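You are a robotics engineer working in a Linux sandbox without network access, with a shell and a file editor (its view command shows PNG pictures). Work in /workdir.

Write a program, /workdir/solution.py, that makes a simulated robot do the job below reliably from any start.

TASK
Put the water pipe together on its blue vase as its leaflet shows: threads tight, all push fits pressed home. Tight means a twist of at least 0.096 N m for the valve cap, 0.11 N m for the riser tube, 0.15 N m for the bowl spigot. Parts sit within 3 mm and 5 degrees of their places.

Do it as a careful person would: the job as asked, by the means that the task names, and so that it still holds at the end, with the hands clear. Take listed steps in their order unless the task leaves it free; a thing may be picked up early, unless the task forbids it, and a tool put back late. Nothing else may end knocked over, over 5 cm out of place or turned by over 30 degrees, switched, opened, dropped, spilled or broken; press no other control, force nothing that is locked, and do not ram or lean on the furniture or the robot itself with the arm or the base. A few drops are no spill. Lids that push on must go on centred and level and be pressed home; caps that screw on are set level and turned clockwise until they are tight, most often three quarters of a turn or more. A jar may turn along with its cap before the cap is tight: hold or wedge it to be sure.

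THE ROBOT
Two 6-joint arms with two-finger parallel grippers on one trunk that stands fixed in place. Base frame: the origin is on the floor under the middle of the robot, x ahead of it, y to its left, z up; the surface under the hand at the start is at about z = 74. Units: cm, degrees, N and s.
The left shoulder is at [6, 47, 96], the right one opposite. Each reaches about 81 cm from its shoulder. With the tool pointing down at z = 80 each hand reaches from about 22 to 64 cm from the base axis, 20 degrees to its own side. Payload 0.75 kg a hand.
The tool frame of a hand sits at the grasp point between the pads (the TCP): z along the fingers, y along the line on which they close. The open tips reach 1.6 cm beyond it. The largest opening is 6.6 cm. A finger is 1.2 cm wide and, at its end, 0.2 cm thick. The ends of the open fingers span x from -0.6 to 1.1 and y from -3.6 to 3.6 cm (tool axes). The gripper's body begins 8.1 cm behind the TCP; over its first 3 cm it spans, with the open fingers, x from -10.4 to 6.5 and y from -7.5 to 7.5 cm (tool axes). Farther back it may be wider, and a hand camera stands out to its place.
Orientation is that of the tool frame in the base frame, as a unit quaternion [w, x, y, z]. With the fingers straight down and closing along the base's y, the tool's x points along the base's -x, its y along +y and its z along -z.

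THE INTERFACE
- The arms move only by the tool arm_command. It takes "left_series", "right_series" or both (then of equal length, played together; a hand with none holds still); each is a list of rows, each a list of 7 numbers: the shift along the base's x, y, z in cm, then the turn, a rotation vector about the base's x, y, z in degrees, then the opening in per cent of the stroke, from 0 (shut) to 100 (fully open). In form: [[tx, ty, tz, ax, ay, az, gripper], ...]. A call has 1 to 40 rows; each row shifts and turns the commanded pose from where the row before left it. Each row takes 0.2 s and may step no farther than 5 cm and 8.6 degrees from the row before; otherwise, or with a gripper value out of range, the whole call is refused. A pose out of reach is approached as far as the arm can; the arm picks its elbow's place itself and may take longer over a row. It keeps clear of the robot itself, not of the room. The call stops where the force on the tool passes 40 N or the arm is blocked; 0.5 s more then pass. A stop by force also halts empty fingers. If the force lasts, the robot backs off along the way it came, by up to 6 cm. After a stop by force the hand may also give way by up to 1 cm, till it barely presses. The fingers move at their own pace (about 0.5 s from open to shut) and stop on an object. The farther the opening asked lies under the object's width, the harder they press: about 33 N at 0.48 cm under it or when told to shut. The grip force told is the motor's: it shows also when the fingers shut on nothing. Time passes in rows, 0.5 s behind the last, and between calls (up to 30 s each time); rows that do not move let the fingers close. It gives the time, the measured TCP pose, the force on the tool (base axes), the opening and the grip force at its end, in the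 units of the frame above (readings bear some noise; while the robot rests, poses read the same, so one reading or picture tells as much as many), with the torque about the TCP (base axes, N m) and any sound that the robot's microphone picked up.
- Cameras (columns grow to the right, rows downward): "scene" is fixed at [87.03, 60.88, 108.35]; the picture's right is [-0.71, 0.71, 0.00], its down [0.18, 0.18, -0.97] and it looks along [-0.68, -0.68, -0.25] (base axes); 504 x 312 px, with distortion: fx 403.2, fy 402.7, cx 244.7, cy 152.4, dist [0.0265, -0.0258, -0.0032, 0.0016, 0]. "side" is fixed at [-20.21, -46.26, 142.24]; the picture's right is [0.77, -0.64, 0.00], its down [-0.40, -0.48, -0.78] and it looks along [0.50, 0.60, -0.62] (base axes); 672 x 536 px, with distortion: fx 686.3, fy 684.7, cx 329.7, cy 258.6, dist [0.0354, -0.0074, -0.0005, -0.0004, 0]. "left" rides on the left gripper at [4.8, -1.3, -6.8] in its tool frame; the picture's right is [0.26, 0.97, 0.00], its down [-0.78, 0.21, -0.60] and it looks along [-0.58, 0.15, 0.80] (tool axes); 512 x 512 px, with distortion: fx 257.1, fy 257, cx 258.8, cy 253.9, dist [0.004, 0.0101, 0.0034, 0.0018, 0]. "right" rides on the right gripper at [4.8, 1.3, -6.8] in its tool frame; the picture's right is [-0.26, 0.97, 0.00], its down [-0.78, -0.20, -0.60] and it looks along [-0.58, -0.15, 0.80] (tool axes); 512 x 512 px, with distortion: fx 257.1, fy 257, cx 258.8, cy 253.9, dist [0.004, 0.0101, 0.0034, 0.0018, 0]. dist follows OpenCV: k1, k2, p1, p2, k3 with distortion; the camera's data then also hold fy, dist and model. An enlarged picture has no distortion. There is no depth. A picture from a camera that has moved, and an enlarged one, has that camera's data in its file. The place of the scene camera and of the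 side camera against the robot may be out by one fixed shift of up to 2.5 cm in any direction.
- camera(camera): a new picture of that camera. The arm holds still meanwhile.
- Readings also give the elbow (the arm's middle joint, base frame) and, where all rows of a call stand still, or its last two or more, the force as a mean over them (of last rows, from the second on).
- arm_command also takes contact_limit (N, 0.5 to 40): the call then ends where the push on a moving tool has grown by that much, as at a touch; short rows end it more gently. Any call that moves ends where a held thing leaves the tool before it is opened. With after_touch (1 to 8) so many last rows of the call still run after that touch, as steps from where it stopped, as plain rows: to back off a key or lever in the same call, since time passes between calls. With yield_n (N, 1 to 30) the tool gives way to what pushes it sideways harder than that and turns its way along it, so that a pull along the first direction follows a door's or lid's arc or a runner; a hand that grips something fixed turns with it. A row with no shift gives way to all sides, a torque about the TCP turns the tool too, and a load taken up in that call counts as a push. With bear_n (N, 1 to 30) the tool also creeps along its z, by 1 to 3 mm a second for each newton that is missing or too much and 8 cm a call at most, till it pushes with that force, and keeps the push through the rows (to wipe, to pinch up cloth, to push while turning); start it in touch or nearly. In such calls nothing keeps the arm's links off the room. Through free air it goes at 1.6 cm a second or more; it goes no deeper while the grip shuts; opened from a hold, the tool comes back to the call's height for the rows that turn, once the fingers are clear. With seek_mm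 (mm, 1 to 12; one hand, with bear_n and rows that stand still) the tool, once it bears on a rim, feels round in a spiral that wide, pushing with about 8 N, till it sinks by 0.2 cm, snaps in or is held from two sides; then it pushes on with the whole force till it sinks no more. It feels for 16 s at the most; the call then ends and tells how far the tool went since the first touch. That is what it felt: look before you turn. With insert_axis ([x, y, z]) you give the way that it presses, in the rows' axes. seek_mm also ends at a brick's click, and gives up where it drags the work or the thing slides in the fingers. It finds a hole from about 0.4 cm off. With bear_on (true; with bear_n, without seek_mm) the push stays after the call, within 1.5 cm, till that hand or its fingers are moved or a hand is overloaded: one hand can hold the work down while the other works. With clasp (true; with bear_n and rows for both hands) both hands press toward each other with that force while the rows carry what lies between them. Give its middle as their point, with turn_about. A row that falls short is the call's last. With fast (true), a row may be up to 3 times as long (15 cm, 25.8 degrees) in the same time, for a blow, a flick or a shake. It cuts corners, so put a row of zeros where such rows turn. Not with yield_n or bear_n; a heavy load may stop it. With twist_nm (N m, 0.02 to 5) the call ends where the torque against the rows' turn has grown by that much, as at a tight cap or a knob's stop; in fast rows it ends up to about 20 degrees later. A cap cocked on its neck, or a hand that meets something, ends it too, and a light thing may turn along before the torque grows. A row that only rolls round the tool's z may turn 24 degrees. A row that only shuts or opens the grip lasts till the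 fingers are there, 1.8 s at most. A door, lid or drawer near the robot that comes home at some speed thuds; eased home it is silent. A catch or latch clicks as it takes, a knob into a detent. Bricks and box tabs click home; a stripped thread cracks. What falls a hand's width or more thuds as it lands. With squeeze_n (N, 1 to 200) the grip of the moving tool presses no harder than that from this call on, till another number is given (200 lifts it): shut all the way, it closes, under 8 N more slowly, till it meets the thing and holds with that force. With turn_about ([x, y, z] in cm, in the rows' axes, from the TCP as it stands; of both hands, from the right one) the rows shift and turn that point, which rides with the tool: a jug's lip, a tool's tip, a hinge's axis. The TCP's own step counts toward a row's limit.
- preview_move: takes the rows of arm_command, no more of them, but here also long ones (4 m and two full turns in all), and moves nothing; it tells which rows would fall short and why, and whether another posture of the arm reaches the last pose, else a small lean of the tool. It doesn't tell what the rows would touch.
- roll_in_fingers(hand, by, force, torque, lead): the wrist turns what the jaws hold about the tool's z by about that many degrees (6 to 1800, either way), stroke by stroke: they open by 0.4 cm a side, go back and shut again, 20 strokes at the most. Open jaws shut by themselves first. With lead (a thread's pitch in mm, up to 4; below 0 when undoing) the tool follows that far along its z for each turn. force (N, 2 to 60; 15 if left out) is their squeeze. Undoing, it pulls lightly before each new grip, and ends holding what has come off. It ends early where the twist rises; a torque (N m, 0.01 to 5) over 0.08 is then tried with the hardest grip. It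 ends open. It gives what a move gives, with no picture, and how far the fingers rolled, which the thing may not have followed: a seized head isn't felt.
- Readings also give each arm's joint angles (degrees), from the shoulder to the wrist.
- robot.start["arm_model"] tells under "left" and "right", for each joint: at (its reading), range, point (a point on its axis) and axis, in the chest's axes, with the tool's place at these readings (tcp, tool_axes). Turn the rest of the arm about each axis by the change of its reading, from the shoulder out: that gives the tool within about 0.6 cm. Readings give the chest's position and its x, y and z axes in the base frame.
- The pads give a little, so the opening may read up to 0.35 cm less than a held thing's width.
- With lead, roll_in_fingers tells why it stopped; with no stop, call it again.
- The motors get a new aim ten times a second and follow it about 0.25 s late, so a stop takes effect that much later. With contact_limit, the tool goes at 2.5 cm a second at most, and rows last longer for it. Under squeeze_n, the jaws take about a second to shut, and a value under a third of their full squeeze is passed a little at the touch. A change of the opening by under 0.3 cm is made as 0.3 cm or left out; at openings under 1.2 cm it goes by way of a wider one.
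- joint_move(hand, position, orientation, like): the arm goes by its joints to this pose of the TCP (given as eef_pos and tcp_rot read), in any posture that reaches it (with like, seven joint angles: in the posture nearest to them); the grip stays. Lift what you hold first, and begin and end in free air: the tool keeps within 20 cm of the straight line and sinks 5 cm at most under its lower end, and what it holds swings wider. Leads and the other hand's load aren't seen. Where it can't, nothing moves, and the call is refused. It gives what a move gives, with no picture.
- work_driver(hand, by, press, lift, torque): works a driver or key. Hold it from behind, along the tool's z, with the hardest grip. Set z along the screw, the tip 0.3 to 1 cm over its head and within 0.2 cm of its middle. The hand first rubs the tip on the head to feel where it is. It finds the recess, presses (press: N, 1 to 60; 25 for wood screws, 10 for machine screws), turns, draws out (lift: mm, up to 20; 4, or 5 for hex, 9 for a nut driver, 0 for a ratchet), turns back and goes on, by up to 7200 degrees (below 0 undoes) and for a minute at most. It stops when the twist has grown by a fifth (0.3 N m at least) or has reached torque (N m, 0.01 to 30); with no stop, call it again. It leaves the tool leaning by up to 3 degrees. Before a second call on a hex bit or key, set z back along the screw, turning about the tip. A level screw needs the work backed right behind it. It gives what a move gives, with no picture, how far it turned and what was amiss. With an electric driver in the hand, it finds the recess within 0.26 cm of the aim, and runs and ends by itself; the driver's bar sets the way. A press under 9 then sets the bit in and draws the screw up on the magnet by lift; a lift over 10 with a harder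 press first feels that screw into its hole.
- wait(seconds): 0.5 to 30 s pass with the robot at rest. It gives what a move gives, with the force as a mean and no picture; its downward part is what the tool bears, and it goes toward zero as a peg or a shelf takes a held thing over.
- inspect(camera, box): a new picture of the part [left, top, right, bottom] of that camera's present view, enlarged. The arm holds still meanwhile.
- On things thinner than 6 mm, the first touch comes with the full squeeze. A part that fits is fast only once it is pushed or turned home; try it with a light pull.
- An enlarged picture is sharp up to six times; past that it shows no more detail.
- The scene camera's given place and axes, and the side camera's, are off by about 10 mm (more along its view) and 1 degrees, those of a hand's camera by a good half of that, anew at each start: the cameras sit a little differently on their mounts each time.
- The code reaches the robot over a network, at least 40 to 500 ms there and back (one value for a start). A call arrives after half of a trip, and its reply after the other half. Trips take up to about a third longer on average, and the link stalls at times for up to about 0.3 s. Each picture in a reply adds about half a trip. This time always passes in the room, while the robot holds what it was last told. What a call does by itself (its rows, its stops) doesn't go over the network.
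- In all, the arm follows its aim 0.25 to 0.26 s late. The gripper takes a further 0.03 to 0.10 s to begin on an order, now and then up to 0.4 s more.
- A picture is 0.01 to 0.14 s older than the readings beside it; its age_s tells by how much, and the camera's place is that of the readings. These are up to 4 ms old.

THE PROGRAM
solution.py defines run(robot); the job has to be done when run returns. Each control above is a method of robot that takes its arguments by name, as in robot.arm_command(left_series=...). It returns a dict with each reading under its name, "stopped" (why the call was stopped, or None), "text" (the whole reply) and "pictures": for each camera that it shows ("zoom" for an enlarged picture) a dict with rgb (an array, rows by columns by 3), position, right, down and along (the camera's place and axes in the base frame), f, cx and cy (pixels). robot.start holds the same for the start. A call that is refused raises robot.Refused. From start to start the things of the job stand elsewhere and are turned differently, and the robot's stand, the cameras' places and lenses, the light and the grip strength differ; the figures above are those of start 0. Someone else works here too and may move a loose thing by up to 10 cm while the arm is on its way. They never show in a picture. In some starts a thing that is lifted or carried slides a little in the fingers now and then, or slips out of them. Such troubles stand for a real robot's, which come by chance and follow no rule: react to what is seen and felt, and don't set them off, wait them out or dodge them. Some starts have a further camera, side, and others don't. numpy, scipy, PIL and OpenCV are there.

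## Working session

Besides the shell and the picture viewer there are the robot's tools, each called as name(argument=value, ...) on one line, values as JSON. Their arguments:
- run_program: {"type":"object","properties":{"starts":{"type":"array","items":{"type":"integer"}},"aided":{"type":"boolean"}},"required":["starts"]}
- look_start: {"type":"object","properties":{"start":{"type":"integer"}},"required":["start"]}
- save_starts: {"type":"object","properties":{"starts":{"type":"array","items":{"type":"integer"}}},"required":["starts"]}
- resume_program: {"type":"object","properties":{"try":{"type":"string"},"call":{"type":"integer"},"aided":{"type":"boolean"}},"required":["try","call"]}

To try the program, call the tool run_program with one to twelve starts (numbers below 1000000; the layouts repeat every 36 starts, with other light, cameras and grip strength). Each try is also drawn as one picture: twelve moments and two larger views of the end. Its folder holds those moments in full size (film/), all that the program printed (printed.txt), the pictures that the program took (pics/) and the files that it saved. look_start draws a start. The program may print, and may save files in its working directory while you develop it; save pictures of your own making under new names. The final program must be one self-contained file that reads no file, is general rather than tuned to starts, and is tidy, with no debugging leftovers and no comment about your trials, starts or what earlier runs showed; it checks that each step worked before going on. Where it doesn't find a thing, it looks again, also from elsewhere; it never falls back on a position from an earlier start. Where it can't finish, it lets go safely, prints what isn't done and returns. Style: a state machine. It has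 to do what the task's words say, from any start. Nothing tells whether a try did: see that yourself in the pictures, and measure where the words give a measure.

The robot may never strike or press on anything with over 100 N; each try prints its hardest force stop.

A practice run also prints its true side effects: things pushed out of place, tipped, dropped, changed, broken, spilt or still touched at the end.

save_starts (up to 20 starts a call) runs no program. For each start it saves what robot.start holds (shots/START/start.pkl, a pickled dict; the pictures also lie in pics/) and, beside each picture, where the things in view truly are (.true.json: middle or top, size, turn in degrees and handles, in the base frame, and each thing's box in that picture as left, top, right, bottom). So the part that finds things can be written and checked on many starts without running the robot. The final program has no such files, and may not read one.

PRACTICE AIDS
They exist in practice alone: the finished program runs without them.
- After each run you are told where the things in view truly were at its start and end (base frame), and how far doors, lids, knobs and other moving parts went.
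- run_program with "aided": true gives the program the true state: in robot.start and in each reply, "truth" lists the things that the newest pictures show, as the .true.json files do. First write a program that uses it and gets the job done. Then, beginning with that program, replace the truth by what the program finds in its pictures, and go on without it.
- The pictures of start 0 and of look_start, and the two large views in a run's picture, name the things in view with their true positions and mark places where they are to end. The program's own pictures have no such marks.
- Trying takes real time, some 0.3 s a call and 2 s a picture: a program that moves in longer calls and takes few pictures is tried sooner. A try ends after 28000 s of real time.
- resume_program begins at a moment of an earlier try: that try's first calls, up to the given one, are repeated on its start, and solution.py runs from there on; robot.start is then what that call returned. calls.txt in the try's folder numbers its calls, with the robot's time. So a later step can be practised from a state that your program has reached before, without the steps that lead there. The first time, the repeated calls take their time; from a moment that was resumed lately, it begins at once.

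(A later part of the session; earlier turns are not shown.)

```bash
cd /workdir/dev; cat src/k_job.py
```

```text
# ---------------------------------------------------------------- the job, as a state machine

class Job(Planner):
    """Each state is a method that does one piece of work, checks it and returns the next state.

    survey -> choose -> take -> carry -> (offer -> take -> carry) -> fit -> fasten -> press or screw -> confirm,
    and from there to choose again or to finish. A part that is in the way goes from carry to set_down.
    Any trouble leads to recover.
    """

    TRIES = 9

    def __init__(self, robot):
        super().__init__(robot)
        self.robot, self.tries, self.presses, self.carries = robot, 0, 0, 0
        self.errand, self.replan, self.arrive, self.unchecked = None, None, None, []
        self.worker, self.target, self.arc = self.arms[0], None, None

    def run(self):
        state = self.survey
        while state:
            state = self.attempt(state)

    def attempt(self, state):
        try:
            return state()
        except (Trouble, self.robot.Refused) as trouble:
            print(f"In '{state.__name__}': {trouble}.")
            self.tries += 1
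            return self.recover if self.tries < self.TRIES else self.give_up

    # ------------------------------------------------------------ finding and planning

    def survey(self):
        for arm in self.arms:
            self.calibrate(arm)
        self.search(list(SHAPES), 16)
        self.face_leaflet()
        self.world.relax()
        for thing in sorted(self.world.known(), key=lambda thing: -thing.trust):
            self.world.settle(thing, 3.0)
        self.floor = TABLE
        return self.arrange

    def arrange(self):
        """Settles where the pipe is to stand."""
        vase = self.things["vase"]
        self.fence()
        self.site, self.unchecked = self.best_site() if self.awkwardness(vase.pose.p) > 5 else vase.pose.p, self.loose()
        return self.choose

    def choose(self):
        if not self.todo:
            return self.finish
        step, vase = self.todo[0], self.things["vase"]
        thing = self.things[step.name]
        for needed in (vase, *(arm.held for arm in self.arms if arm.held), thing):
            if needed.trust <= SURE:
                self.find_again(needed)
        if any(arm.held for arm in self.arms):
            return self.carry
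        if self.hub_bare() and abs(self.skew()) > (60 if thing.parent else 28) and self.tries < 4:
            return self.swivel
        if self.entered(step):
            return self.fasten
        if self.site is None and self.awkwardness(vase.pose.p) > 5 and not self.things["white seal"].parent:
            self.site, self.unchecked = self.best_site(), self.loose()
        if self.site is not None:
            return self.make_site
        return self.begin(functools.partial(self.fitting, step), self.fit, thing)

    def make_site(self):
        """Clears the pipe's site, part by part, and then brings the vase there."""
        while self.unchecked:
            thing = self.unchecked[0]
            if self.hemmed(thing):
                return self.begin(functools.partial(self.clearing, thing, self.site), self.set_down, thing)
            self.unchecked.pop(0)
        if norm(self.site - self.things["vase"].pose.p) > 2:
            return self.begin(self.siting, self.set_down, self.things["vase"])
        self.site = None
        return self.choose

    def siting(self):
        vase = self.things["vase"]
        return self.errand_to(vase, self.picks(vase), [Pose(p=self.site) @ spin for spin in SPINS], 7.0)

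    def begin(self, plan, arrive, thing):
        """Starts the planned errand or, if there is none, one that eases the way for it."""
        self.errand, self.replan, self.arrive = plan(), plan, arrive
        if self.errand:
            return self.take
        self.tries += 1
        if self.tries < self.TRIES:
            self.errand = self.easing(thing)
            if self.errand:
                self.replan, self.arrive = functools.partial(self.clearing, self.errand.thing, thing.middle), self.set_down
                return self.take
            self.errand = self.tugging(thing)
            if self.errand:
                return self.tug
        thing.trust = SURE
        raise Trouble(f"no way was found to bring the {thing.name} to its place")

    # ------------------------------------------------------------ taking and carrying

    def grasp(self, arm, thing, grip, start):
        """Closes a hand on a thing, steering by its own camera; gives where the thing then lies in the fingers."""
        def tool():
            return (spun_like(thing.pose, start) if thing.shape.round else thing.pose) @ grip.pose

        arm.opening, planned = grip.opening, tool()
        self.approach(arm, backed(planned, 5), planned.shifted(3 * EZ), planned)
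        for back in (2.2, 0.6):
            thing.base.loosen(variances([0.1, 0.1, 0.03], 1.0 if thing.base is thing else 0.3))
            self.make_sure(arm, thing, insist=back > 1)
            if norm(tool().p - planned.p) > 1.2:
                raise Trouble(f"the {thing.name} is not where it was")
            arm.reach(backed(tool(), back), 0.2 + back / 10)
        arm.reach(tool(), 0.13)
        if grip.low:
            arm.glide(arm.tool.pose.shifted(-0.35 * EZ), 0.3, free=False)
        arm.set_fingers(grip.closing)
        if not grip.holds(arm.width):
            thing.base.jostle()
            raise Trouble(f"the fingers closed to {arm.width} cm at the {thing.name}")
        return grip.pose.inv.shifted((arm.tool.pose.inv @ (tool() @ PINCH) - PINCH) * [1, 0, 1])

    def take(self):
        arm, thing = self.errand.arm, self.errand.thing
        lie = self.grasp(arm, thing, self.errand.grip, self.errand.start)
        thing.put(arm.tool.pose @ lie, variances(0.05, 1.0), arm.tool)
        thing.jostle()
        arm.held, self.carries = thing, 0
        if arm.other.held:
            self.let_go(arm.other)
        else:
            arm.glide(arm.tool.pose.shifted(lift(thing) * EZ), 1.5)
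        arm.claims = arm.other.claims = []
        self.make_sure(arm, thing)
        return self.carry

    def tug(self):
        """Drags a part that cannot be taken where it lies, and looks for it anew."""
        arm, thing = self.errand.arm, self.errand.thing
        shift = self.errand.goal.p - self.errand.start.p
        self.grasp(arm, thing, self.errand.grip, self.errand.start)
        start = arm.tool.pose
        thing.put(thing.pose.shifted(shift), variances(1.0, 10.0))
        thing.trust, arm.claims = SURE, []
        for pose in (start.shifted(2 * HOVER * EZ), start.shifted(shift + 2 * HOVER * EZ), start.shifted(shift)):
            if arm.glide(pose, 0.6, free=False):
                break
        arm.resync()
        self.let_go(arm)
        arm.glide(arm.tool.pose.shifted(3 * EZ), 1.5)
        self.find_again(thing)
        return self.choose

    def carry(self):
        """Plans anew from the way in which the part truly lies in the fingers; one that keeps failing is put down."""
        thing, self.carries = self.errand.thing, self.carries + 1
        self.errand = self.replan() if self.carries < 5 else None
        if not self.errand:
            self.replan, self.arrive = functools.partial(self.clearing, thing), self.set_down
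            self.errand, self.tries = self.replan(), self.tries + 1
        if not self.errand:
            return self.give_up
        return self.offer if self.errand.onward else self.arrive

    def offer(self):
        errand = self.errand
        self.tries += 0.5
        if self.tries >= self.TRIES:
            raise Trouble(f"the {errand.thing.name} went from hand to hand without a useful grip")
        self.approach(errand.arm, *[self.carrying(errand.goal)] * 2)
        errand.thing.jostle()
        self.make_sure(errand.arm, errand.thing, insist=False)
        self.errand = errand.onward
        return self.take

    def carrying(self, pose):
        """The tool's pose that gives the held thing this pose, turned about its axis as planned."""
        errand = self.errand
        return spun_like(pose, errand.goal @ errand.grip.pose @ errand.thing.local) @ errand.thing.local.inv

    def let_go(self, arm):
        arm.held, arm.steadies = None, False
        arm.set_fingers(arm.width + 1.1)
        arm.glide(backed(arm.tool.pose, 4.0), 1.5)
        arm.claims = []

    def set_down(self):
        arm, thing, goal = self.errand.arm, self.errand.thing, self.errand.goal
        self.approach(arm, self.carrying(goal.shifted(5 * EZ)), self.carrying(goal))
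        thing.jostle()
        self.make_sure(arm, thing, insist=False)
        arm.reach(self.carrying(goal.shifted(HOVER * EZ)), 0.2, pace=1.5)
        arm.glide(self.carrying(goal.shifted(-1.5 * HOVER * EZ)), 0.3, free=False)
        thing.put(resting(thing.name, thing.pose), variances([0.3, 0.3, 0.1], 2.0))
        self.let_go(arm)
        self.make_sure(arm, thing)
        self.world.settle(thing)
        if thing.name == "vase":
            self.site = None
        return self.choose

    # ------------------------------------------------------------ fitting and fastening

    def height(self, step):
        """How far a part is above its seat."""
        return (self.seat(step).inv @ self.things[step.name].middle)[2] - SHAPES[step.name].middle[2]

    def entered(self, step):
        """Whether a part is in or on the mouth of its seat."""
        local = self.seat(step).inv @ self.things[step.name].pose
        foot = local @ ((step.mouth - step.entry) * EZ)
        return norm(foot[:2]) < 0.55 and -0.6 < self.height(step) < step.entry - 0.05 and local.axis[2] > 0.9

    def attach(self, step, height, shift, tilt):
        """Takes a part to sit this high over its seat, give or take a shift (cm) and a tilt (degrees)."""
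        thing = self.things[step.name]
        pose = spun_like(self.seat(step) @ Pose(p=height * EZ), thing.pose)
        thing.put(pose, variances([shift, shift, 3 * shift], [tilt, tilt, 30]), self.things[step.onto])
        self.world.pin(thing, pose, 99, [99, 99, 1])

    def fit(self):
        step, arm, thing, vase = self.todo[0], self.errand.arm, self.errand.thing, self.things["vase"]

        def tool(height):
            return self.carrying(self.seat(step) @ Pose(p=height * EZ))

        def inspect(camera):
            low, high = self.seat(step) @ ((step.mouth - 2) * EZ), thing.pose @ (thing.shape.height * EZ)
            return self.look_at_pipe(camera, (low + high) / 2, max(norm(high - low) / 2, min(thing.shape.radius, 4)) + 1.5)

        def lower(depth):
            """Goes down into the seat's mouth; a part that rests on the rim is edged toward the middle."""
            aside = np.zeros(3)
            for _ in range(7):
                arm.glide(tool(step.entry - depth).shifted(aside), min(0.3 + depth / 4, 0.6), free=False)
                thing.jostle(0.3)
                vase.jostle(0.1)
                inspect(arm.other)
                if step.name == "ball" or self.height(step) < step.entry - 0.12:
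                    return
                aside = np.clip(aside + (self.seat(step) @ foot - thing.pose @ foot) * [1, 1, 0], -0.5, 0.5)
            raise Trouble(f"the {thing.name} did not go in")

        foot = (step.mouth - step.entry) * EZ
        self.approach(arm, tool(step.mouth + 2.5), tool(0))
        thing.jostle()
        vase.jostle(0.5)
        seen = [inspect(arm)]
        for height in (step.mouth + 1.0, step.entry + 0.5):
            self.watch(arm.other, thing, self.things[step.onto], self.seat(step) @ ((step.mouth + 1) * EZ))
            seen += [self.look_at_pipe(arm.other), inspect(arm.other)]
            for each, fits in zip((vase, thing), zip(*seen)):
                if verdict(fits) is False or len(seen) > 3 and not any(fits):
                    each.trust = SURE
                    raise Trouble(f"the {each.name} was not seen where it should be")
            arm.reach(tool(height), 0.15, thing.local @ foot)
        thing.jostle(0.15)
        inspect(arm)
        inspect(arm.other)
        arm.reach(tool(step.entry + 0.3), 0.07, thing.local @ foot)
        for depth in (0.17,) if step.name == "ball" else (0.5, step.entry - 0.15):
            lower(depth)
        self.attach(step, self.height(step) if step.press or step.torque else 0, 0.06, 1.5)
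        self.let_go(arm)
        vase.jostle(0.3)
        inspect(arm.other)
        self.worker = arm
        return self.choose

    def fasten(self):
        step = self.target = self.todo[0]
        return self.press if step.press else self.steady if step.torque else self.confirm

    def come_over(self, step, arm, ways, z):
        """Brings the open fingers over a seated part and looks at it; gives the height from which they can leave."""
        thing = self.things[step.name]
        clear = self.height(step) + thing.shape.height - z
        self.approach(arm, self.seat(step) @ ways[0].shifted((clear + 2.5) * EZ), *(self.seat(step) @ way for way in ways[::-1]))
        thing.base.jostle(0.4)
        if not self.expect_pipe(arm) or thing is not self.newest:
            self.make_sure(arm, thing, insist=False)
        return clear

    def expect_pipe(self, arm):
        """Makes sure that the pipe has not plainly moved; tells whether the newest part was seen on it."""
        pipe, part = self.look_at_pipe(arm)
        if pipe is False:
            self.things["vase"].trust = SURE
            raise Trouble("the pipe was not seen where it should be")
        return part

    def press(self):
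        """Pushes a part home with the fingertips, harder and harder until it is heard to snap."""
        step = self.target
        top, opening = step.press
        cost, arm, way = min(((costs.min(), arm, ways[costs.argmin()])
                              for arm, ways, costs in self.over(step, top, opening)), key=first)
        if cost == np.inf:
            raise Trouble(f"neither hand can get at the {step.name} from above")

        def tool(height):
            return self.seat(step) @ way.shifted(height * EZ)

        arm.opening = max(opening, 3.5)
        clear = self.come_over(step, arm, [way], top)
        arm.opening = opening
        arm.reach(tool(clear + 0.5), 0.1)
        arm.glide(tool(self.height(step)), 0.4, free=False)
        for force in (10, 18, 25, 31, 36, 41, 45):
            if arm.lean(tool(arm.tool.pose.p[2] - tool(0).p[2]), force) or arm.force[2] > 31 or self.unsnapped() <= 0:
                break
        arm.lean(arm.tool.pose, 0)
        arm.glide(tool(clear + 3))
        self.worker = arm
        return self.confirm

    def unsnapped(self):
        """How many of the push fits so far were not heard to snap home, or were heard to pop out again."""
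        fits = sum(bool(step.press) for step in STEPS if step not in self.todo[1:])
        return fits - self.world.sounds["snap"] + self.world.sounds["pop"]

    def hub_bare(self):
        """Whether the hub is in and can be got at from above."""
        return HUB not in self.todo and not self.things["riser"].parent

    def swivel(self):
        """Turns the pipe by its hub until the hose port is handy to hold."""
        vase, z, count, arcs = self.things["vase"], 9.6, round(self.skew() / 15), []
        for arm, ways, costs in self.over(HUB, z, Arm.STROKE, *self.pipe()):
            for i, j in itertools.product(range(len(ways)), repeat=2):
                if abs(ways[i].R[1, 1]) > 0.99 and i != j:
                    run = np.linspace(i, j, abs(j - i) + 1).round().astype(int)
                    arcs.append((costs[run].max() + 3 * abs(j - i - count), arm, [ways[k] for k in run]))
        cost, arm, arc = min(arcs, key=first)
        self.tries += 1
        if cost == np.inf:
            raise Trouble("neither hand has room to turn the pipe")
        arm.spread()
        clear = self.come_over(HUB, arm, arc, z)
        arm.reach(self.seat(HUB) @ arc[0], 0.15)
        arm.set_fingers(0)
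        before = arm.tool.pose
        arm.move([arm.tool.solve(pose.R, pose.p, arm.tool.q)[0] for pose in (self.seat(HUB) @ way for way in arc)], 1.0, False)
        vase.local = vase.local.turned(rot(EZ * rotvec(arm.tool.pose.R @ before.R.T)), vase.local.p)
        vase.jostle()
        arm.resync()
        arm.set_fingers(Arm.STROKE)
        arm.glide(arm.tool.pose.shifted((clear + 2.5) * EZ))
        self.expect_pipe(arm)
        return self.choose

    def steady(self):
        """Has one hand hold the hub, which would else turn along with a thread."""
        step, hub = self.todo[0], self.things["hub"]
        cost, self.arc, hold = self.turning(step)
        if cost == np.inf:
            raise Trouble(f"the hands have no room to turn the {step.name} and to hold the hub")
        log('HOLD',hold.cost,hold.grip.pose@PINCH,hold.grip.pose.axis,len(self.arc))
        self.grasp(hold.arm, hub, hold.grip, hub.pose)
        hold.arm.steadies, self.worker = True, hold.arm.other
        return self.screw

    def screw(self):
        """Turns a part stroke by stroke, until two strokes in a row have ended at more than its torque."""
        step, arm, arc = self.todo[0], self.worker, self.arc
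        thing, vase, (z, width), start = self.things[step.name], self.things["vase"], step.pinch, self.seat(step)

        def tool(turn, height):
            return spun_like(self.seat(step), start) @ Pose(rot(-EZ * turn)) @ arc[0].shifted(height * EZ)

        def twist(turn, height, push=0.0):
            pose = tool(turn, height)
            arm.move([arm.tool.solve(pose.R, pose.p, arm.tool.q)[0]], 1.0, False, push)
            return arm.torque[2]

        def stroke(height, stiff):
            turn, twists = 0, [0.0]
            while turn < 15 * len(arc) - 15 and stiff < 9:
                turn += 5 if stiff else 15 - turn % 15
                twists.append(twist(turn, height, 4.0) - idle)
                stiff = stiff + 1 if twists[-1] > 0.07 else 0
                if min(twists[-2:]) > step.torque + 0.05:
                    return min(twists[-2:])
            return 0.0

        arm.opening, ends = width + AMPLE, [0.0]
        clear = self.come_over(step, arm, arc, z)
        idle = np.mean([twist(turn, clear + 2.5) for turn in range(8, 40, 7)])
        log('IDLE',idle)
        for _ in range(100 // (len(arc) - 1) + 4):
            arm.opening = width + SCANT
            arm.reach(tool(0, self.height(step)), 0.12)
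            arm.set_fingers(0)
            if abs(arm.width - width + 0.15) > 0.4:
                raise Trouble(f"the fingers closed to {arm.width} cm at the {step.name}")
            ends.append(stroke(self.height(step), int(ends[-1] > 0)))
            log('STROKE',ends[-1])
            arm.resync()
            arm.set_fingers(width + SCANT)
            thing.loosen(variances([0.03, 0.03, 0.1], 1.0 + angle(thing.local.axis, EZ)))
            vase.loosen_about(thing.middle, variances([0.2, 0.2, 0.01], [0.05, 0.05, 4.0]))
            self.expect_pipe(arm)
            if min(ends[-2:]) > 0:
                print(f"The {step.name} took a twist of {max(ends[-2:]):.2f} N m.")
                arm.glide(arm.tool.pose.shifted((clear + 2) * EZ))
                self.let_go(arm.other)
                return self.confirm
            if norm(rotvec(self.seat(step).R @ start.R.T)) > 8 + len(arc):
                raise Trouble(f"the pipe turned along with the {step.name}")
            twist(0, self.height(step) + 0.15)
        raise Trouble(f"the {step.name} did not come tight")

    def in_place(self, step, arm):
        """Whether a camera shows a part sitting on its seat; of the ball only the colour can be seen."""
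        thing = self.things[step.name]
        if step.name == "ball":
            shot = Shot(self.world, arm, arm.box_round(thing.middle, 2.0))
            log('TINT',shot.tint(shot.match(thing, thing.shape), thing.name))
            return shot.tint(shot.match(thing, thing.shape), thing.name) > 0.3
        thing.loosen(variances([0.05, 0.05, 0.3], 2.0))
        seen = all(map(any, zip(self.look_at_pipe(arm), self.look_at_pipe(arm, thing.middle - EZ, thing.shape.radius + 3))))
        log('CONFIRM',step.name,seen,self.height(step),angle(thing.local.axis, EZ),self.unsnapped())
        return seen and self.entered(step) and self.height(step) < 0.22 and angle(thing.local.axis, EZ) < 4.5

    def witnesses(self, step):
        """The arms whose cameras may show a part, first as they stand and then from other sides."""
        arm, sights = self.worker.other, []
        yield self.worker if step.name == "ball" else arm
        self.worker.claims = []
        for camera in (arm, arm, self.worker):
            sights.append(self.watch(camera, self.newest, self.things[step.onto], shunned=sights))
            yield camera

    def suspects(self, step):
        """What to press in turn when a snap is missing: a push beside the pipe's axis may lever the white seal out."""
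        axis = [HUB] if self.hub_bare() else [NUT] if step.name == "riser" else []
        newest = [each for each in STEPS if each.press and each not in self.todo[1:]][-1:]
        return axis * bool(self.world.sounds["pop"]) + newest * bool(step.press or axis)

    def confirm(self):
        step = self.todo[0]
        suspects = self.suspects(step)
        if self.unsnapped() > 0 and suspects and self.presses < 2 * len(suspects):
            self.target, self.presses = suspects[self.presses % len(suspects)], self.presses + 1
            return self.press
        self.things["vase"].jostle(0.4)
        self.world.settle(self.things["vase"])
        if not any(self.in_place(step, arm) for arm in self.witnesses(step)):
            self.newest.trust = SURE
            raise Trouble(f"the {step.name} was not seen to sit in its place")
        if self.unsnapped() > 0 and step.press:
            print(f"The {step.name} sits in its place, but a snap was missed.")
        if self.unsnapped() < 0 or step.press:
            self.world.sounds["snap"] += self.unsnapped()
        self.attach(step, 0.0, 0.015, 0.25)
        self.todo.pop(0)
        self.tries, self.presses, self.worker.failures, self.worker.other.failures = 0, 0, [], []
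        return self.choose

    # ------------------------------------------------------------ getting out of trouble, and ending

    def recover(self):
        """Frees empty fingers and backs each hand out to where it began its close work."""
        if self.floor > TABLE:
            return self.survey
        for arm in sorted(self.arms, key=lambda arm: arm.steadies):
            arm.resync()
            claims, arm.claims = arm.claims, []
            if arm.steadies:
                self.let_go(arm)
            elif claims:
                arm.failures.append(arm.tool.at(claims[-1]))
                if not arm.held:
                    arm.set_fingers(arm.width + 0.8)
                arm.glide(arm.tool.at(claims[0]), free=False)
        if self.newest.base.name == "vase":
            self.things["vase"].trust = SURE
        return self.choose

    def give_up(self):
        """Backs the hands out and puts down what they hold."""
        with contextlib.suppress(Trouble, self.robot.Refused):
            self.recover()
        for arm in self.arms * 3:
            with contextlib.suppress(Trouble, self.robot.Refused):
                self.errand = arm.held and self.clearing(arm.held)
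                if self.errand and not self.errand.onward:
                    self.set_down()
        return self.finish

    def finish(self):
        for arm in self.arms:
            with contextlib.suppress(Trouble, self.robot.Refused):
                self.park(arm)
        print("Not done: " + ", ".join(step.name for step in self.todo) if self.todo else "The water pipe is put together.")


def run(robot):
    Job(robot).run()
```

```bash
cd /workdir/dev; cat src/j_errands.py src/i_look.py
```

```text
# ---------------------------------------------------------------- choosing places and errands

HOVER = 0.3


def footprint(thing):
    return norm((thing.pose @ thing.shape.corners - thing.middle)[:, :2], axis=1).max()


def lift(thing):
    """How far a part has to rise before it is free; a raised one may stand in or round something."""
    raised = thing.middle[2] > TABLE + 5 and thing.name != "vase"
    return max([4.5] + [step.mouth + 2 for step in STEPS if raised and step.name == thing.name])


class Planner(Crew):
    site = None

    def loose(self):
        return [thing for thing in self.world.known() if not thing.parent and thing.name not in FIXTURES + ("vase",)]

    def distances(self, things):
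        """For each square of the chart, the level distance to the nearest of these things."""
        points = np.vstack([cloud(thing.name, thing.pose) for thing in things] + [np.zeros((1, 3))])
        return cKDTree(np.unique(points[:, :2].round(1), axis=0)).query(self.chart.spots[..., :2])[0]

    def free_table(self):
        """For each square, how far the table round it is known to be free of all but the kit's own parts."""
        fixtures = self.distances([thing for thing in self.world.known() if thing.name in FIXTURES])
        return np.minimum(np.minimum(fixtures, self.chart.away(self.chart.clutter()) + 1), self.inside + 3)

    def fence(self):
        """Notes the area within which the parts lay; things are only ever put down there."""
        points = np.vstack([cloud(thing.name, thing.pose) for thing in self.loose() + [self.things["vase"]]])
        sides = ConvexHull(points[:, :2]).equations
        self.inside = -(self.chart.spots[..., :2] @ sides[:, :2].T + sides[:, 2]).max(-1)

    def spans(self, spots):
        """The level distances of spots from the nearer shoulder and from the farther one."""
        return np.sort([norm((spots - arm.model.shoulder)[..., :2], axis=-1) for arm in self.arms], 0)

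    def awkwardness(self, spots):
        """How badly the pipe would stand at these spots for one arm to work from above while the other watches."""
        near, far = self.spans(spots)
        return 3 * np.maximum(near - 49.5, 0) + np.maximum(38 - near, 0) + 0.4 * np.maximum(far - 68, 0) + np.maximum(
            28 - spots[..., 0], 0)

    def best_site(self):
        vase = self.things["vase"]
        cost = self.awkwardness(self.chart.spots) + 0.05 * norm(self.chart.spots - vase.pose.p, axis=-1)
        cost += 10 * np.maximum(7.5 - self.free_table(), 0)
        for name, room in (("rack", 9), ("leaflet", 10)):
            cost += np.maximum(room - self.distances([self.things[name]] * self.things[name].known), 0)
        for thing in self.loose():
            distance = self.distances([thing])
            cost += (2.5 + 3 * (thing.name in ("hub", "dish"))) * (distance < 7.0) + 0.7 * (distance < 9)
        return self.chart.spots[np.unravel_index(cost.argmin(), cost.shape)]

    @contextlib.contextmanager
    def foreseeing(self, thing):
        """Has the room count as taken that the pipe will fill and overhang by the time that a part is due."""
        site = self.things["vase"].pose.p if self.site is None else self.site
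        stage = [step.name for step in STEPS].index(thing.name)
        column = peg(6.0, (0, 11 + 1.4 * stage)) if stage > 1 else SHAPES["vase"]
        self.reserved = [site + column.surface(0.7)[0]]
        yield
        self.reserved = []

    def hemmed(self, thing):
        """Whether a part lies on the pipe's site, or will be hard to get at once the pipe stands there."""
        distance = self.chart.read(self.distances([thing]), self.site[None])[0]
        if distance > 25 or thing.name == "ball":
            return False
        if distance < 6.9 and norm(self.site - self.things["vase"].pose.p) > 2:
            return True
        now = min(map(price, self.picks(thing, *self.loose())), default=np.inf)
        with self.foreseeing(thing):
            return min(map(price, self.picks(thing, self.things["vase"], *self.loose())), default=np.inf) > now + 6

    def holder(self, thing):
        return next((arm for arm in self.arms if arm.held is thing), None)

    def picks(self, thing, *unless):
        """The ways to take a part from where it is, or else the way in which it is held."""
        arm = self.holder(thing)
        if arm:
            return [Way(0.0, arm, Grip(thing.local.inv, arm.width, 1.1), thing.pose)]
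        spaces, found = [self.space(arm, thing, *unless) for arm in self.arms], []
        for play in (AMPLE, SCANT):
            if sum(way.cost < 10 for way in found) < 3:
                found += [way for space in spaces for way in space.ways(
                    grips(thing.name, play), alike(thing.name, thing.pose), lift(thing), BALANCE.get(thing.name))]
        return found

    def errand_to(self, thing, picks, goals, rise):
        """The best errand that brings a part to one of some poses, from which it can rise so far, or None."""
        spaces = {arm: self.space(arm, thing) for arm in self.arms}
        errands, place = [], (goals, rise, BALANCE.get(thing.name))
        for arm in self.arms:
            own = {pick.grip: pick for pick in picks if pick.arm is arm}
            errands += [Errand(thing, own[put.grip], put) for put in spaces[arm].ways(own, *place)]
        best = min(errands, key=price, default=None)
        if not picks or thing.name == "vase" or best and best.cost < min(map(price, picks)) + 9:
            return best
        puts = [put for arm in {pick.arm.other for pick in picks} for put in spaces[arm].ways(grips(thing.name, AMPLE), *place)]
        pairs = sorted(((pick.cost + put.cost, pick, put) for pick in picks for put in puts if pick.arm is not put.arm), key=first)
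        relays = (meeting(thing, spaces, pick, put) for cost, pick, put in pairs[:400] if not best or cost + 5 < best.cost)
        return min([*errands, *itertools.islice(filter(None, relays), 3)], key=price, default=None)

    def fitting(self, step):
        thing = self.things[step.name]
        with self.foreseeing(thing):
            picks = self.picks(thing)
        return self.errand_to(thing, picks or self.picks(thing), [self.seat(step) @ spin for spin in SPINS], step.mouth + 2)

    def clearing(self, thing, *shunned):
        """The errand that takes a part to a free place away from some spots, or None."""
        picks, rest = self.picks(thing), resting(thing.name, thing.pose)
        others = self.distances([other for other in self.loose() + [self.things["vase"]] if other is not thing])
        room = np.min([others, self.free_table(), *(norm(self.chart.spots - spot, axis=-1) - 8.5 for spot in shunned)], 0)
        cost = 12 / np.clip(room - footprint(thing), 0.01, 4.0) + (np.maximum(self.spans(self.chart.spots)[0] - 50, 0) / 4) ** 2
        cost += norm(self.chart.spots - thing.middle, axis=-1) / 15
        for _ in range(8):
            spot = self.chart.spots[np.unravel_index(cost.argmin(), cost.shape)]
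            if cost.min() > 40:
                break
            cost[norm(self.chart.spots - spot, axis=-1) < 4] = np.inf
            moved = rest.shifted((spot - rest @ thing.pivot) * [1, 1, 0] + HOVER * EZ)
            with self.foreseeing(thing):
                errand = self.errand_to(thing, picks, [moved.turned(spin.R, spot) for spin in SPINS], 4.0)
            if errand:
                return errand
        return None

    def easing(self, thing):
        """The errand that brings a part to a handier place, or else takes away a neighbour that hems it in."""
        errand = self.clearing(thing, thing.middle)
        near = sorted(self.loose(), key=lambda other: norm(other.middle - thing.middle) - other.shape.radius)
        for other in [other for other in near if other is not thing][:3]:
            if not errand and not self.holder(thing) and self.picks(thing, other):
                errand = self.clearing(other, thing.middle)
        return errand

    def tugging(self, thing):
        """The errand that drags a part over the table, nearer to an arm and away from the rack, or None."""
        body, others = cloud(thing.name, thing.pose)[::3], self.space(self.arms[0], thing).tree
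        shade = np.maximum(12 - self.distances([self.things["rack"], self.things["vase"]]), 0)
        shade += 2 * np.maximum(self.spans(self.chart.spots)[0] - 62, 0) + 3 * np.maximum(1 - self.free_table(), 0)
        drags, errands = [], []
        for azimuth, length in itertools.product(range(0, 360, 15), (5, 9, 13)):
            shift = length * level(azimuth)
            gaps = np.array([others.query(body + share * shift)[0].min() for share in np.linspace(0, 1, length + 1)])
            if gaps[1:].min() > min(gaps[0] - 0.1, 0.5):
                drags.append((self.chart.read(shade, body + shift).mean() + 2 / (gaps[2:].min() + 0.3) + length / 5, shift))
        for arm in self.arms * bool(drags):
            space = self.space(arm, thing)
            for nip in sorted(self.space(arm).nips(thing), key=first)[:20]:
                tools = [(nip.pose @ nip.grip.pose).shifted(share * shift + HOVER * EZ) for _, shift in drags for share in (0.3, 0.6, 1)]
                costs = space.rate(tools, 2.0, 1.0).reshape(-1, 3).max(1) / 2 + list(map(first, drags))
                errands.append(Errand(thing, nip, Way(costs.min(), arm, nip.grip, nip.pose.shifted(drags[costs.argmin()][1]))))
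        return min((errand for errand in errands if errand.cost < np.inf), key=price, default=None)

    def over(self, step, z, opening, *unless):
        """For each arm, the tool's poses straight over a seat, in clockwise order, and what each of them costs."""
        ways = [spin @ Pose(tool_axes(0), [PINCH[0], 0, z + TIP]) for spin in SPINS]
        for arm in self.arms:
            tools = [self.seat(step) @ way for way in ways]
            order = np.argsort([arm.model.side * arm.tool.solve(tool.R, tool.p)[0][5] for tool in tools])
            space = self.space(arm, self.things[step.name], *unless)
            yield arm, [ways[i] for i in order], space.rate([tools[i].shifted(0.3 * EZ) for i in order], opening, 4.0)

    def skew(self):
        """How far the pipe has to turn clockwise for its hose port to face the farther arm, which is to hold it there."""
        hub = self.things["hub"]
        return wrap(heading(hub.pose.R[:, 0]) - heading(max((arm.model.shoulder - hub.middle for arm in self.arms), key=norm)))

    def turning(self, step):
        """The best way for one hand to turn a part while the other holds the hub, as (cost, arc, hold)."""
        hub, (z, width), found = self.things["hub"], step.pinch, [(np.inf, None, None)]
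        uncapped = [grip for grip in grips("hub", AMPLE) if grip.width > 2]
        for arm, ways, costs in self.over(step, z, width + SCANT):
            sweep = [Grip(self.seat(step) @ way, width, SCANT) for way in ways]
            for hold in self.space(arm.other, hub).ways(uncapped, [hub.pose], 0.0) if costs.min() < np.inf else ():
                free = [cost < costs.min() + 4 and hands_gap(hold.grip.at(hub.pose), grip) > 0.25 for cost, grip in zip(costs, sweep)]
                found += [(costs[run].mean() + hold.cost / 2 + 40 / (len(ways[run]) - 1), ways[run], hold)
                          for run, in ndimage.find_objects(ndimage.label(free)[0]) if len(ways[run]) > 2]
        return min(found, key=first)


# ---------------------------------------------------------------- getting about and looking round

COLOURED = ("blue", "clay", "green", "orange", "wood", "brass", "red")
GREY = ("white", "black", "steel")
WORK_MIDDLE = np.array([40.0, 0.0, TABLE])
BOXES = ([128, 0, 384, 256], [0, 0, 256, 256], [256, 0, 512, 256])
POINTERS = ("hub", "black seal", "valve cap")


def verdict(checks):
    """True if any of these checks saw its thing, else False if any missed it in plain view, else None."""
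    return max((bool(check) for check in checks if check is not None), default=None)


class Crew:
    """The two arms, which keep out of each other's way and lend each other their eyes."""

    def __init__(self, robot):
        self.world = World(robot)
        self.arms, self.things, self.chart = self.world.arms, self.world.things, self.world.chart
        self.floor, self.todo, self.reserved = TABLE + 15, list(STEPS), []

    @property
    def newest(self):
        """The part that is being fitted; those fitted before it move only with the vase."""
        return self.things[self.todo[0].name] if self.todo else None

    def seat(self, step):
        """The pose in which a part is home; once the hub is in, it is turned as the hub is."""
        pose, hub = self.things[step.onto].pose @ step.seat, self.things["hub"]
        return spun_like(pose, hub.pose) if hub.base.name == "vase" else pose

    def space(self, arm, *unless):
        return Space(self.world, arm, self.floor, self.reserved, unless)

    def travel(self, arm, goal):
        """Takes an arm to a posture round all that is known to be in the way."""
        for attempt, margin in enumerate((2.0, 1.8, 1.2, 0.7)):
            route = self.space(arm).route(goal, margin)
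            if route is not None:
                arm.move(route, 3.0 if arm.held else 4.0)
                if abs(arm.tool.q - goal).max() < 6:
                    return
            elif attempt == 0 and goal is not PARK and not arm.other.busy:
                self.park(arm.other)
        raise Trouble(f"the {arm.hand} arm found no clear way")

    def park(self, arm):
        arm.claims = arm.other.claims = []
        self.travel(arm, PARK)

    def approach(self, arm, pose, *later):
        """Takes the tool to a pose, with the other arm clear of that and of the poses that are to follow."""
        near = arm.tool.solve(later[-1].R, later[-1].p)[0]
        postures = np.array([arm.tool.solve(each.R, each.p, near)[0] for each in (pose, *later)])
        space, arm.other.claims = self.space(arm), []
        if not arm.other.busy and space.apart(postures, space.balls()).min() < 2.5:
            self.park(arm.other)
        arm.failures.append(later[-1])
        self.travel(arm, postures[0])
        arm.failures.pop()
        arm.claims = list(postures)

    def calibrate(self, arm):
        """Learns where the hand's camera sits, from pictures of the fingers at two openings."""
        for opening in (3.0, Arm.STROKE):
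            arm.set_fingers(opening)
            shot = Shot(self.world, arm, [120, 120, 400, 400])
            fit = shot.match(arm.tool, fingers(round(arm.width, 2))[0])
            if fit.score > 0.3:
                shot.absorb(arm.tool, fit)

    def hope(self, wanted, near):
        """Rates the chart's squares as places of missing things: near a point, or among the other parts."""
        leads = [thing.middle for thing in self.world.known() if thing.name not in FIXTURES and thing.trust > SURE]
        middle = np.mean([*leads, WORK_MIDDLE], 0) if near is None else near
        hope = np.exp(-norm((self.chart.spots - middle)[..., :2] / ([28, 40] if near is None else 14), axis=-1) ** (
            2 if near is None else 1))
        hope *= np.clip(self.chart.away(self.chart.clutter()) / 8, 0.05, 1)
        if self.things["leaflet"].known:
            behind = self.things["leaflet"].pose.inv @ self.chart.spots
            hope *= (behind[..., 0] < -8) | (abs(behind[..., 1]) > 21)
        for thing in map(self.things.get, wanted):
            if 0 < thing.trust <= SURE:
                hope += 6 * (norm((self.chart.spots - thing.middle)[..., :2], axis=-1) < 6)
        return hope

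    def search(self, wanted, views, near=None):
        """Looks over the table, from one place after another, until the wanted things are found."""
        self.chart.searched[:] = 0
        sights = [EZ]
        for count in range(views):
            if all(self.things[name].trust > SURE for name in wanted):
                break
            promise = ndimage.gaussian_filter(self.hope(wanted, near) * 0.4 ** self.chart.searched, 7, mode="constant")
            spot = self.chart.spots[np.unravel_index(promise.argmax(), promise.shape)]
            self.chart.searched += norm(self.chart.spots - spot, axis=-1) < 9
            arm = min(self.arms, key=lambda arm: norm(spot - arm.model.shoulder))
            ring = spot + np.array([4 * level(azimuth) + EZ for azimuth in range(0, 360, 45)])
            if norm((arm.other.tool.pose.p - spot)[:2]) < 32:
                self.park(arm.other)
            arm.spread()
            arm.other.claims = []
            q = self.space(arm).viewpoint(ring, (30, 34, 40), (50, 62, 74, 86), lambda sight, distance: (
                -3 * sight[:, 2] - distance / 10 - (sight @ np.transpose(sights)).max(1) ** 9))
            if q is not None:
                self.travel(arm, q)
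                sights.append(unit(spot - arm.tool.camera.pose.p))
                self.sweep(arm, near is not None or count > 7)

    def sweep(self, arm, fallen):
        self.world.relax()
        shots = [Shot(self.world, arm, box) for box in BOXES]
        for shot in shots:
            self.world.review(shot)
            self.world.scan(shot, COLOURED, fallen)
        if self.floor > TABLE:
            self.world.seek_leaflet(arm)
        for shot in shots:
            self.world.scan(shot, GREY, fallen)
        for shot in shots:
            self.chart.add(shot)

    def pipe(self):
        """The vase and the parts that are fast on it, those that show most clearly first."""
        parts = [thing for thing in self.world.known() if thing.base.name == "vase" and thing is not self.newest]
        return sorted(parts, key=lambda part: (PAINT[part.name] == "steel", -part.shape.radius))

    def look(self, arm, thing, margin=1.0):
        """Checks a thing in a close picture."""
        return self.world.check(Shot.of(self.world, arm, thing, margin), thing, thing if thing is self.newest else thing.base)

    def look_at_pipe(self, arm, point=None, radius=None):
        """Checks the pipe and then the newest part, in a picture of one place or of it all; gives both verdicts."""
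        vase = self.things["vase"]
        if point is None:
            top = self.seat(self.todo[0]) @ self.newest.pivot
            point, radius = (vase.middle + top) / 2, max(norm(vase.middle - top) / 2 + 3, 8)
        shot = Shot(self.world, arm, arm.box_round(point, radius))
        fits = {part.name: self.world.check(shot, part, None if part.name in ("hose spigot", "riser", "dish") else vase, 0.45)
                for part in self.pipe() if part.name == self.todo[0].onto or part.name != "ball" and shot.shows(part.middle)}
        seen = verdict(fits.values()) if verdict(map(fits.get, POINTERS)) is not False else False
        return seen, self.world.check(shot, self.newest, self.newest)

    def make_sure(self, arm, thing, insist=True):
        """Checks that a thing is where it is believed to be, if need be through the other hand's camera."""
        seen = self.look(arm, thing)
        if not seen and (insist or seen is False):
            if not arm.other.busy:
                self.watch(arm.other, thing, arm.tool)
            if not self.look(arm.other, thing):
                lost = thing if thing is self.newest else thing.base
                lost.trust = SURE if lost.parent or lost.name == "vase" else 0.0
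                raise Trouble(f"the {thing.name} was not seen where it should be")

    def find_again(self, thing):
        """Looks for a thing near its place in a hand or on the pipe, and then over the table."""
        placed = thing.parent or thing.name == "vase"
        if not ((placed or thing.middle[2] > TABLE + 7) and self.find_near(thing)):
            thing.trust *= not placed
            self.search([thing.name], 10, thing.middle)
            if not thing.known or thing.name == "vase" and not self.find_near(thing):
                thing.trust = min(thing.trust, SURE)
                raise Trouble(f"the {thing.name} was not found")
        thing.trust = max(thing.trust, SURE + 0.01)
        self.world.settle(self.things["vase"])
        for arm in self.arms:
            if arm.held and arm.held.parent is not arm.tool:
                arm.held = None

    def find_near(self, thing):
        """Looks from one side after another, ever more widely, round the place where a thing is believed to be."""
        arm = min((arm for arm in self.arms if not arm.held), key=lambda arm: norm(thing.middle - arm.model.shoulder))
        pointers, sights = [part for part in self.pipe() if part.name in POINTERS and part.base is thing], []
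        for share in (1, 3, 7) if thing.name == "vase" else (1, 2, 3):
            thing.jostle(0.7 if thing is arm.other.held else share)
            sights.append(self.watch(arm, thing, arm.tool, thing.middle + 8 * bool(pointers) * EZ, sights))
            if thing is arm.other.held:
                pairs = itertools.product(range(-96, 97, 12), [0] if thing.shape.round else range(-72, 73, 12))
                found = self.find_turn(arm, thing, [thing], PINCH, [rot(EY * a) @ rot(thing.local.axis * b) for a, b in pairs])
            else:
                fit = self.look(arm, thing, 1 + share)
                found = fit and fit.score > 0.45 and (not pointers or self.find_turn(
                    arm, thing, pointers, thing.middle + 9 * EZ, [rot(EZ * turn) for turn in range(0, 360, 10)]))
            if found:
                return True
        return False

    def find_turn(self, arm, thing, parts, point, rotations):
        """Tries these rotations of a thing, about a point of what bears it, against a picture of its parts."""
        start, middle = thing.local, thing.pose @ thing.local.inv @ point
        shot = Shot(self.world, arm, arm.box_round(middle, 1.3 * thing.shape.radius + 1))
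        inward, blockers = shot.camera.pose.inv, shot.blockers(*(part.shape for part in parts), SHAPES["hose spigot"])

        def agreement(R, closely=False):
            thing.local = start.turned(R, point)
            return sum(shot.match(part, part.shape).score if closely else
                       search(shot.view, part.shape, inward @ part.pose, 0.7, blockers)[0][0] for part in parts)

        thing.jostle(0.7)
        likely = [np.eye(3)] + sorted(rotations, key=agreement, reverse=True)[:5]
        agreement(max(likely, key=functools.partial(agreement, closely=True)))
        found = any([self.world.check(shot, part, least=0.47) for part in parts])
        if not found:
            thing.local = start
        return found

    def face_leaflet(self):
        """Looks at the leaflet from far enough off to see both of its ends."""
        leaflet = self.things["leaflet"]
        spot = leaflet.middle if leaflet.known else WORK_MIDDLE + [30, 0, 12]
        arm = min(self.arms, key=lambda arm: norm(spot - arm.model.shoulder))
        self.park(arm.other)
        q = self.space(arm).viewpoint(spot[None] - 2 * EX, (42, 48, 54), (15, 25, 35), lambda sight, distance: (
            5 * sight[:, 0] + distance / 10))
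        if q is not None:
            self.travel(arm, q)
            leaflet.trust /= 2
            self.world.seek_leaflet(arm)

    def watch(self, arm, thing, reference, point=None, shunned=()):
        """Takes an arm to where its camera tells most about how a thing lies against another; gives its line of sight."""
        point, radius = thing.middle if point is None else point, min(thing.shape.radius, 2.0)
        doubt = self.world.doubt_between(thing, reference, point)[:3, :3] + 0.02 ** 2 * np.eye(3)

        def worth(sight, distance):
            along = sight[:, :, None] * sight[:, None]
            gain = (along / 0.012 ** 2 + (np.eye(3) - along) / 0.0015 ** 2) / distance[:, None, None] ** 2
            left = np.trace(np.linalg.inv(np.linalg.inv(doubt) + gain), axis1=1, axis2=2)
            return -np.log(left) - distance / 12 - sum(4 * np.exp(6 * (sight @ old - 1)) for old in shunned)

        ring = point + np.array([radius * level(azimuth) + z * EZ for azimuth in range(0, 360, 45) for z in (-0.7, 0.7)])
        arm.spread()
        arm.claims = []
        views = ((26, 32), (30, 45)) if thing.name == "vase" else ((15, 19, 24, 31), (12, 24, 38))
        q = self.space(arm).viewpoint(ring, *views, worth)
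        if q is not None:
            self.travel(arm, q)
        return unit(point - arm.tool.camera.pose.p)
```

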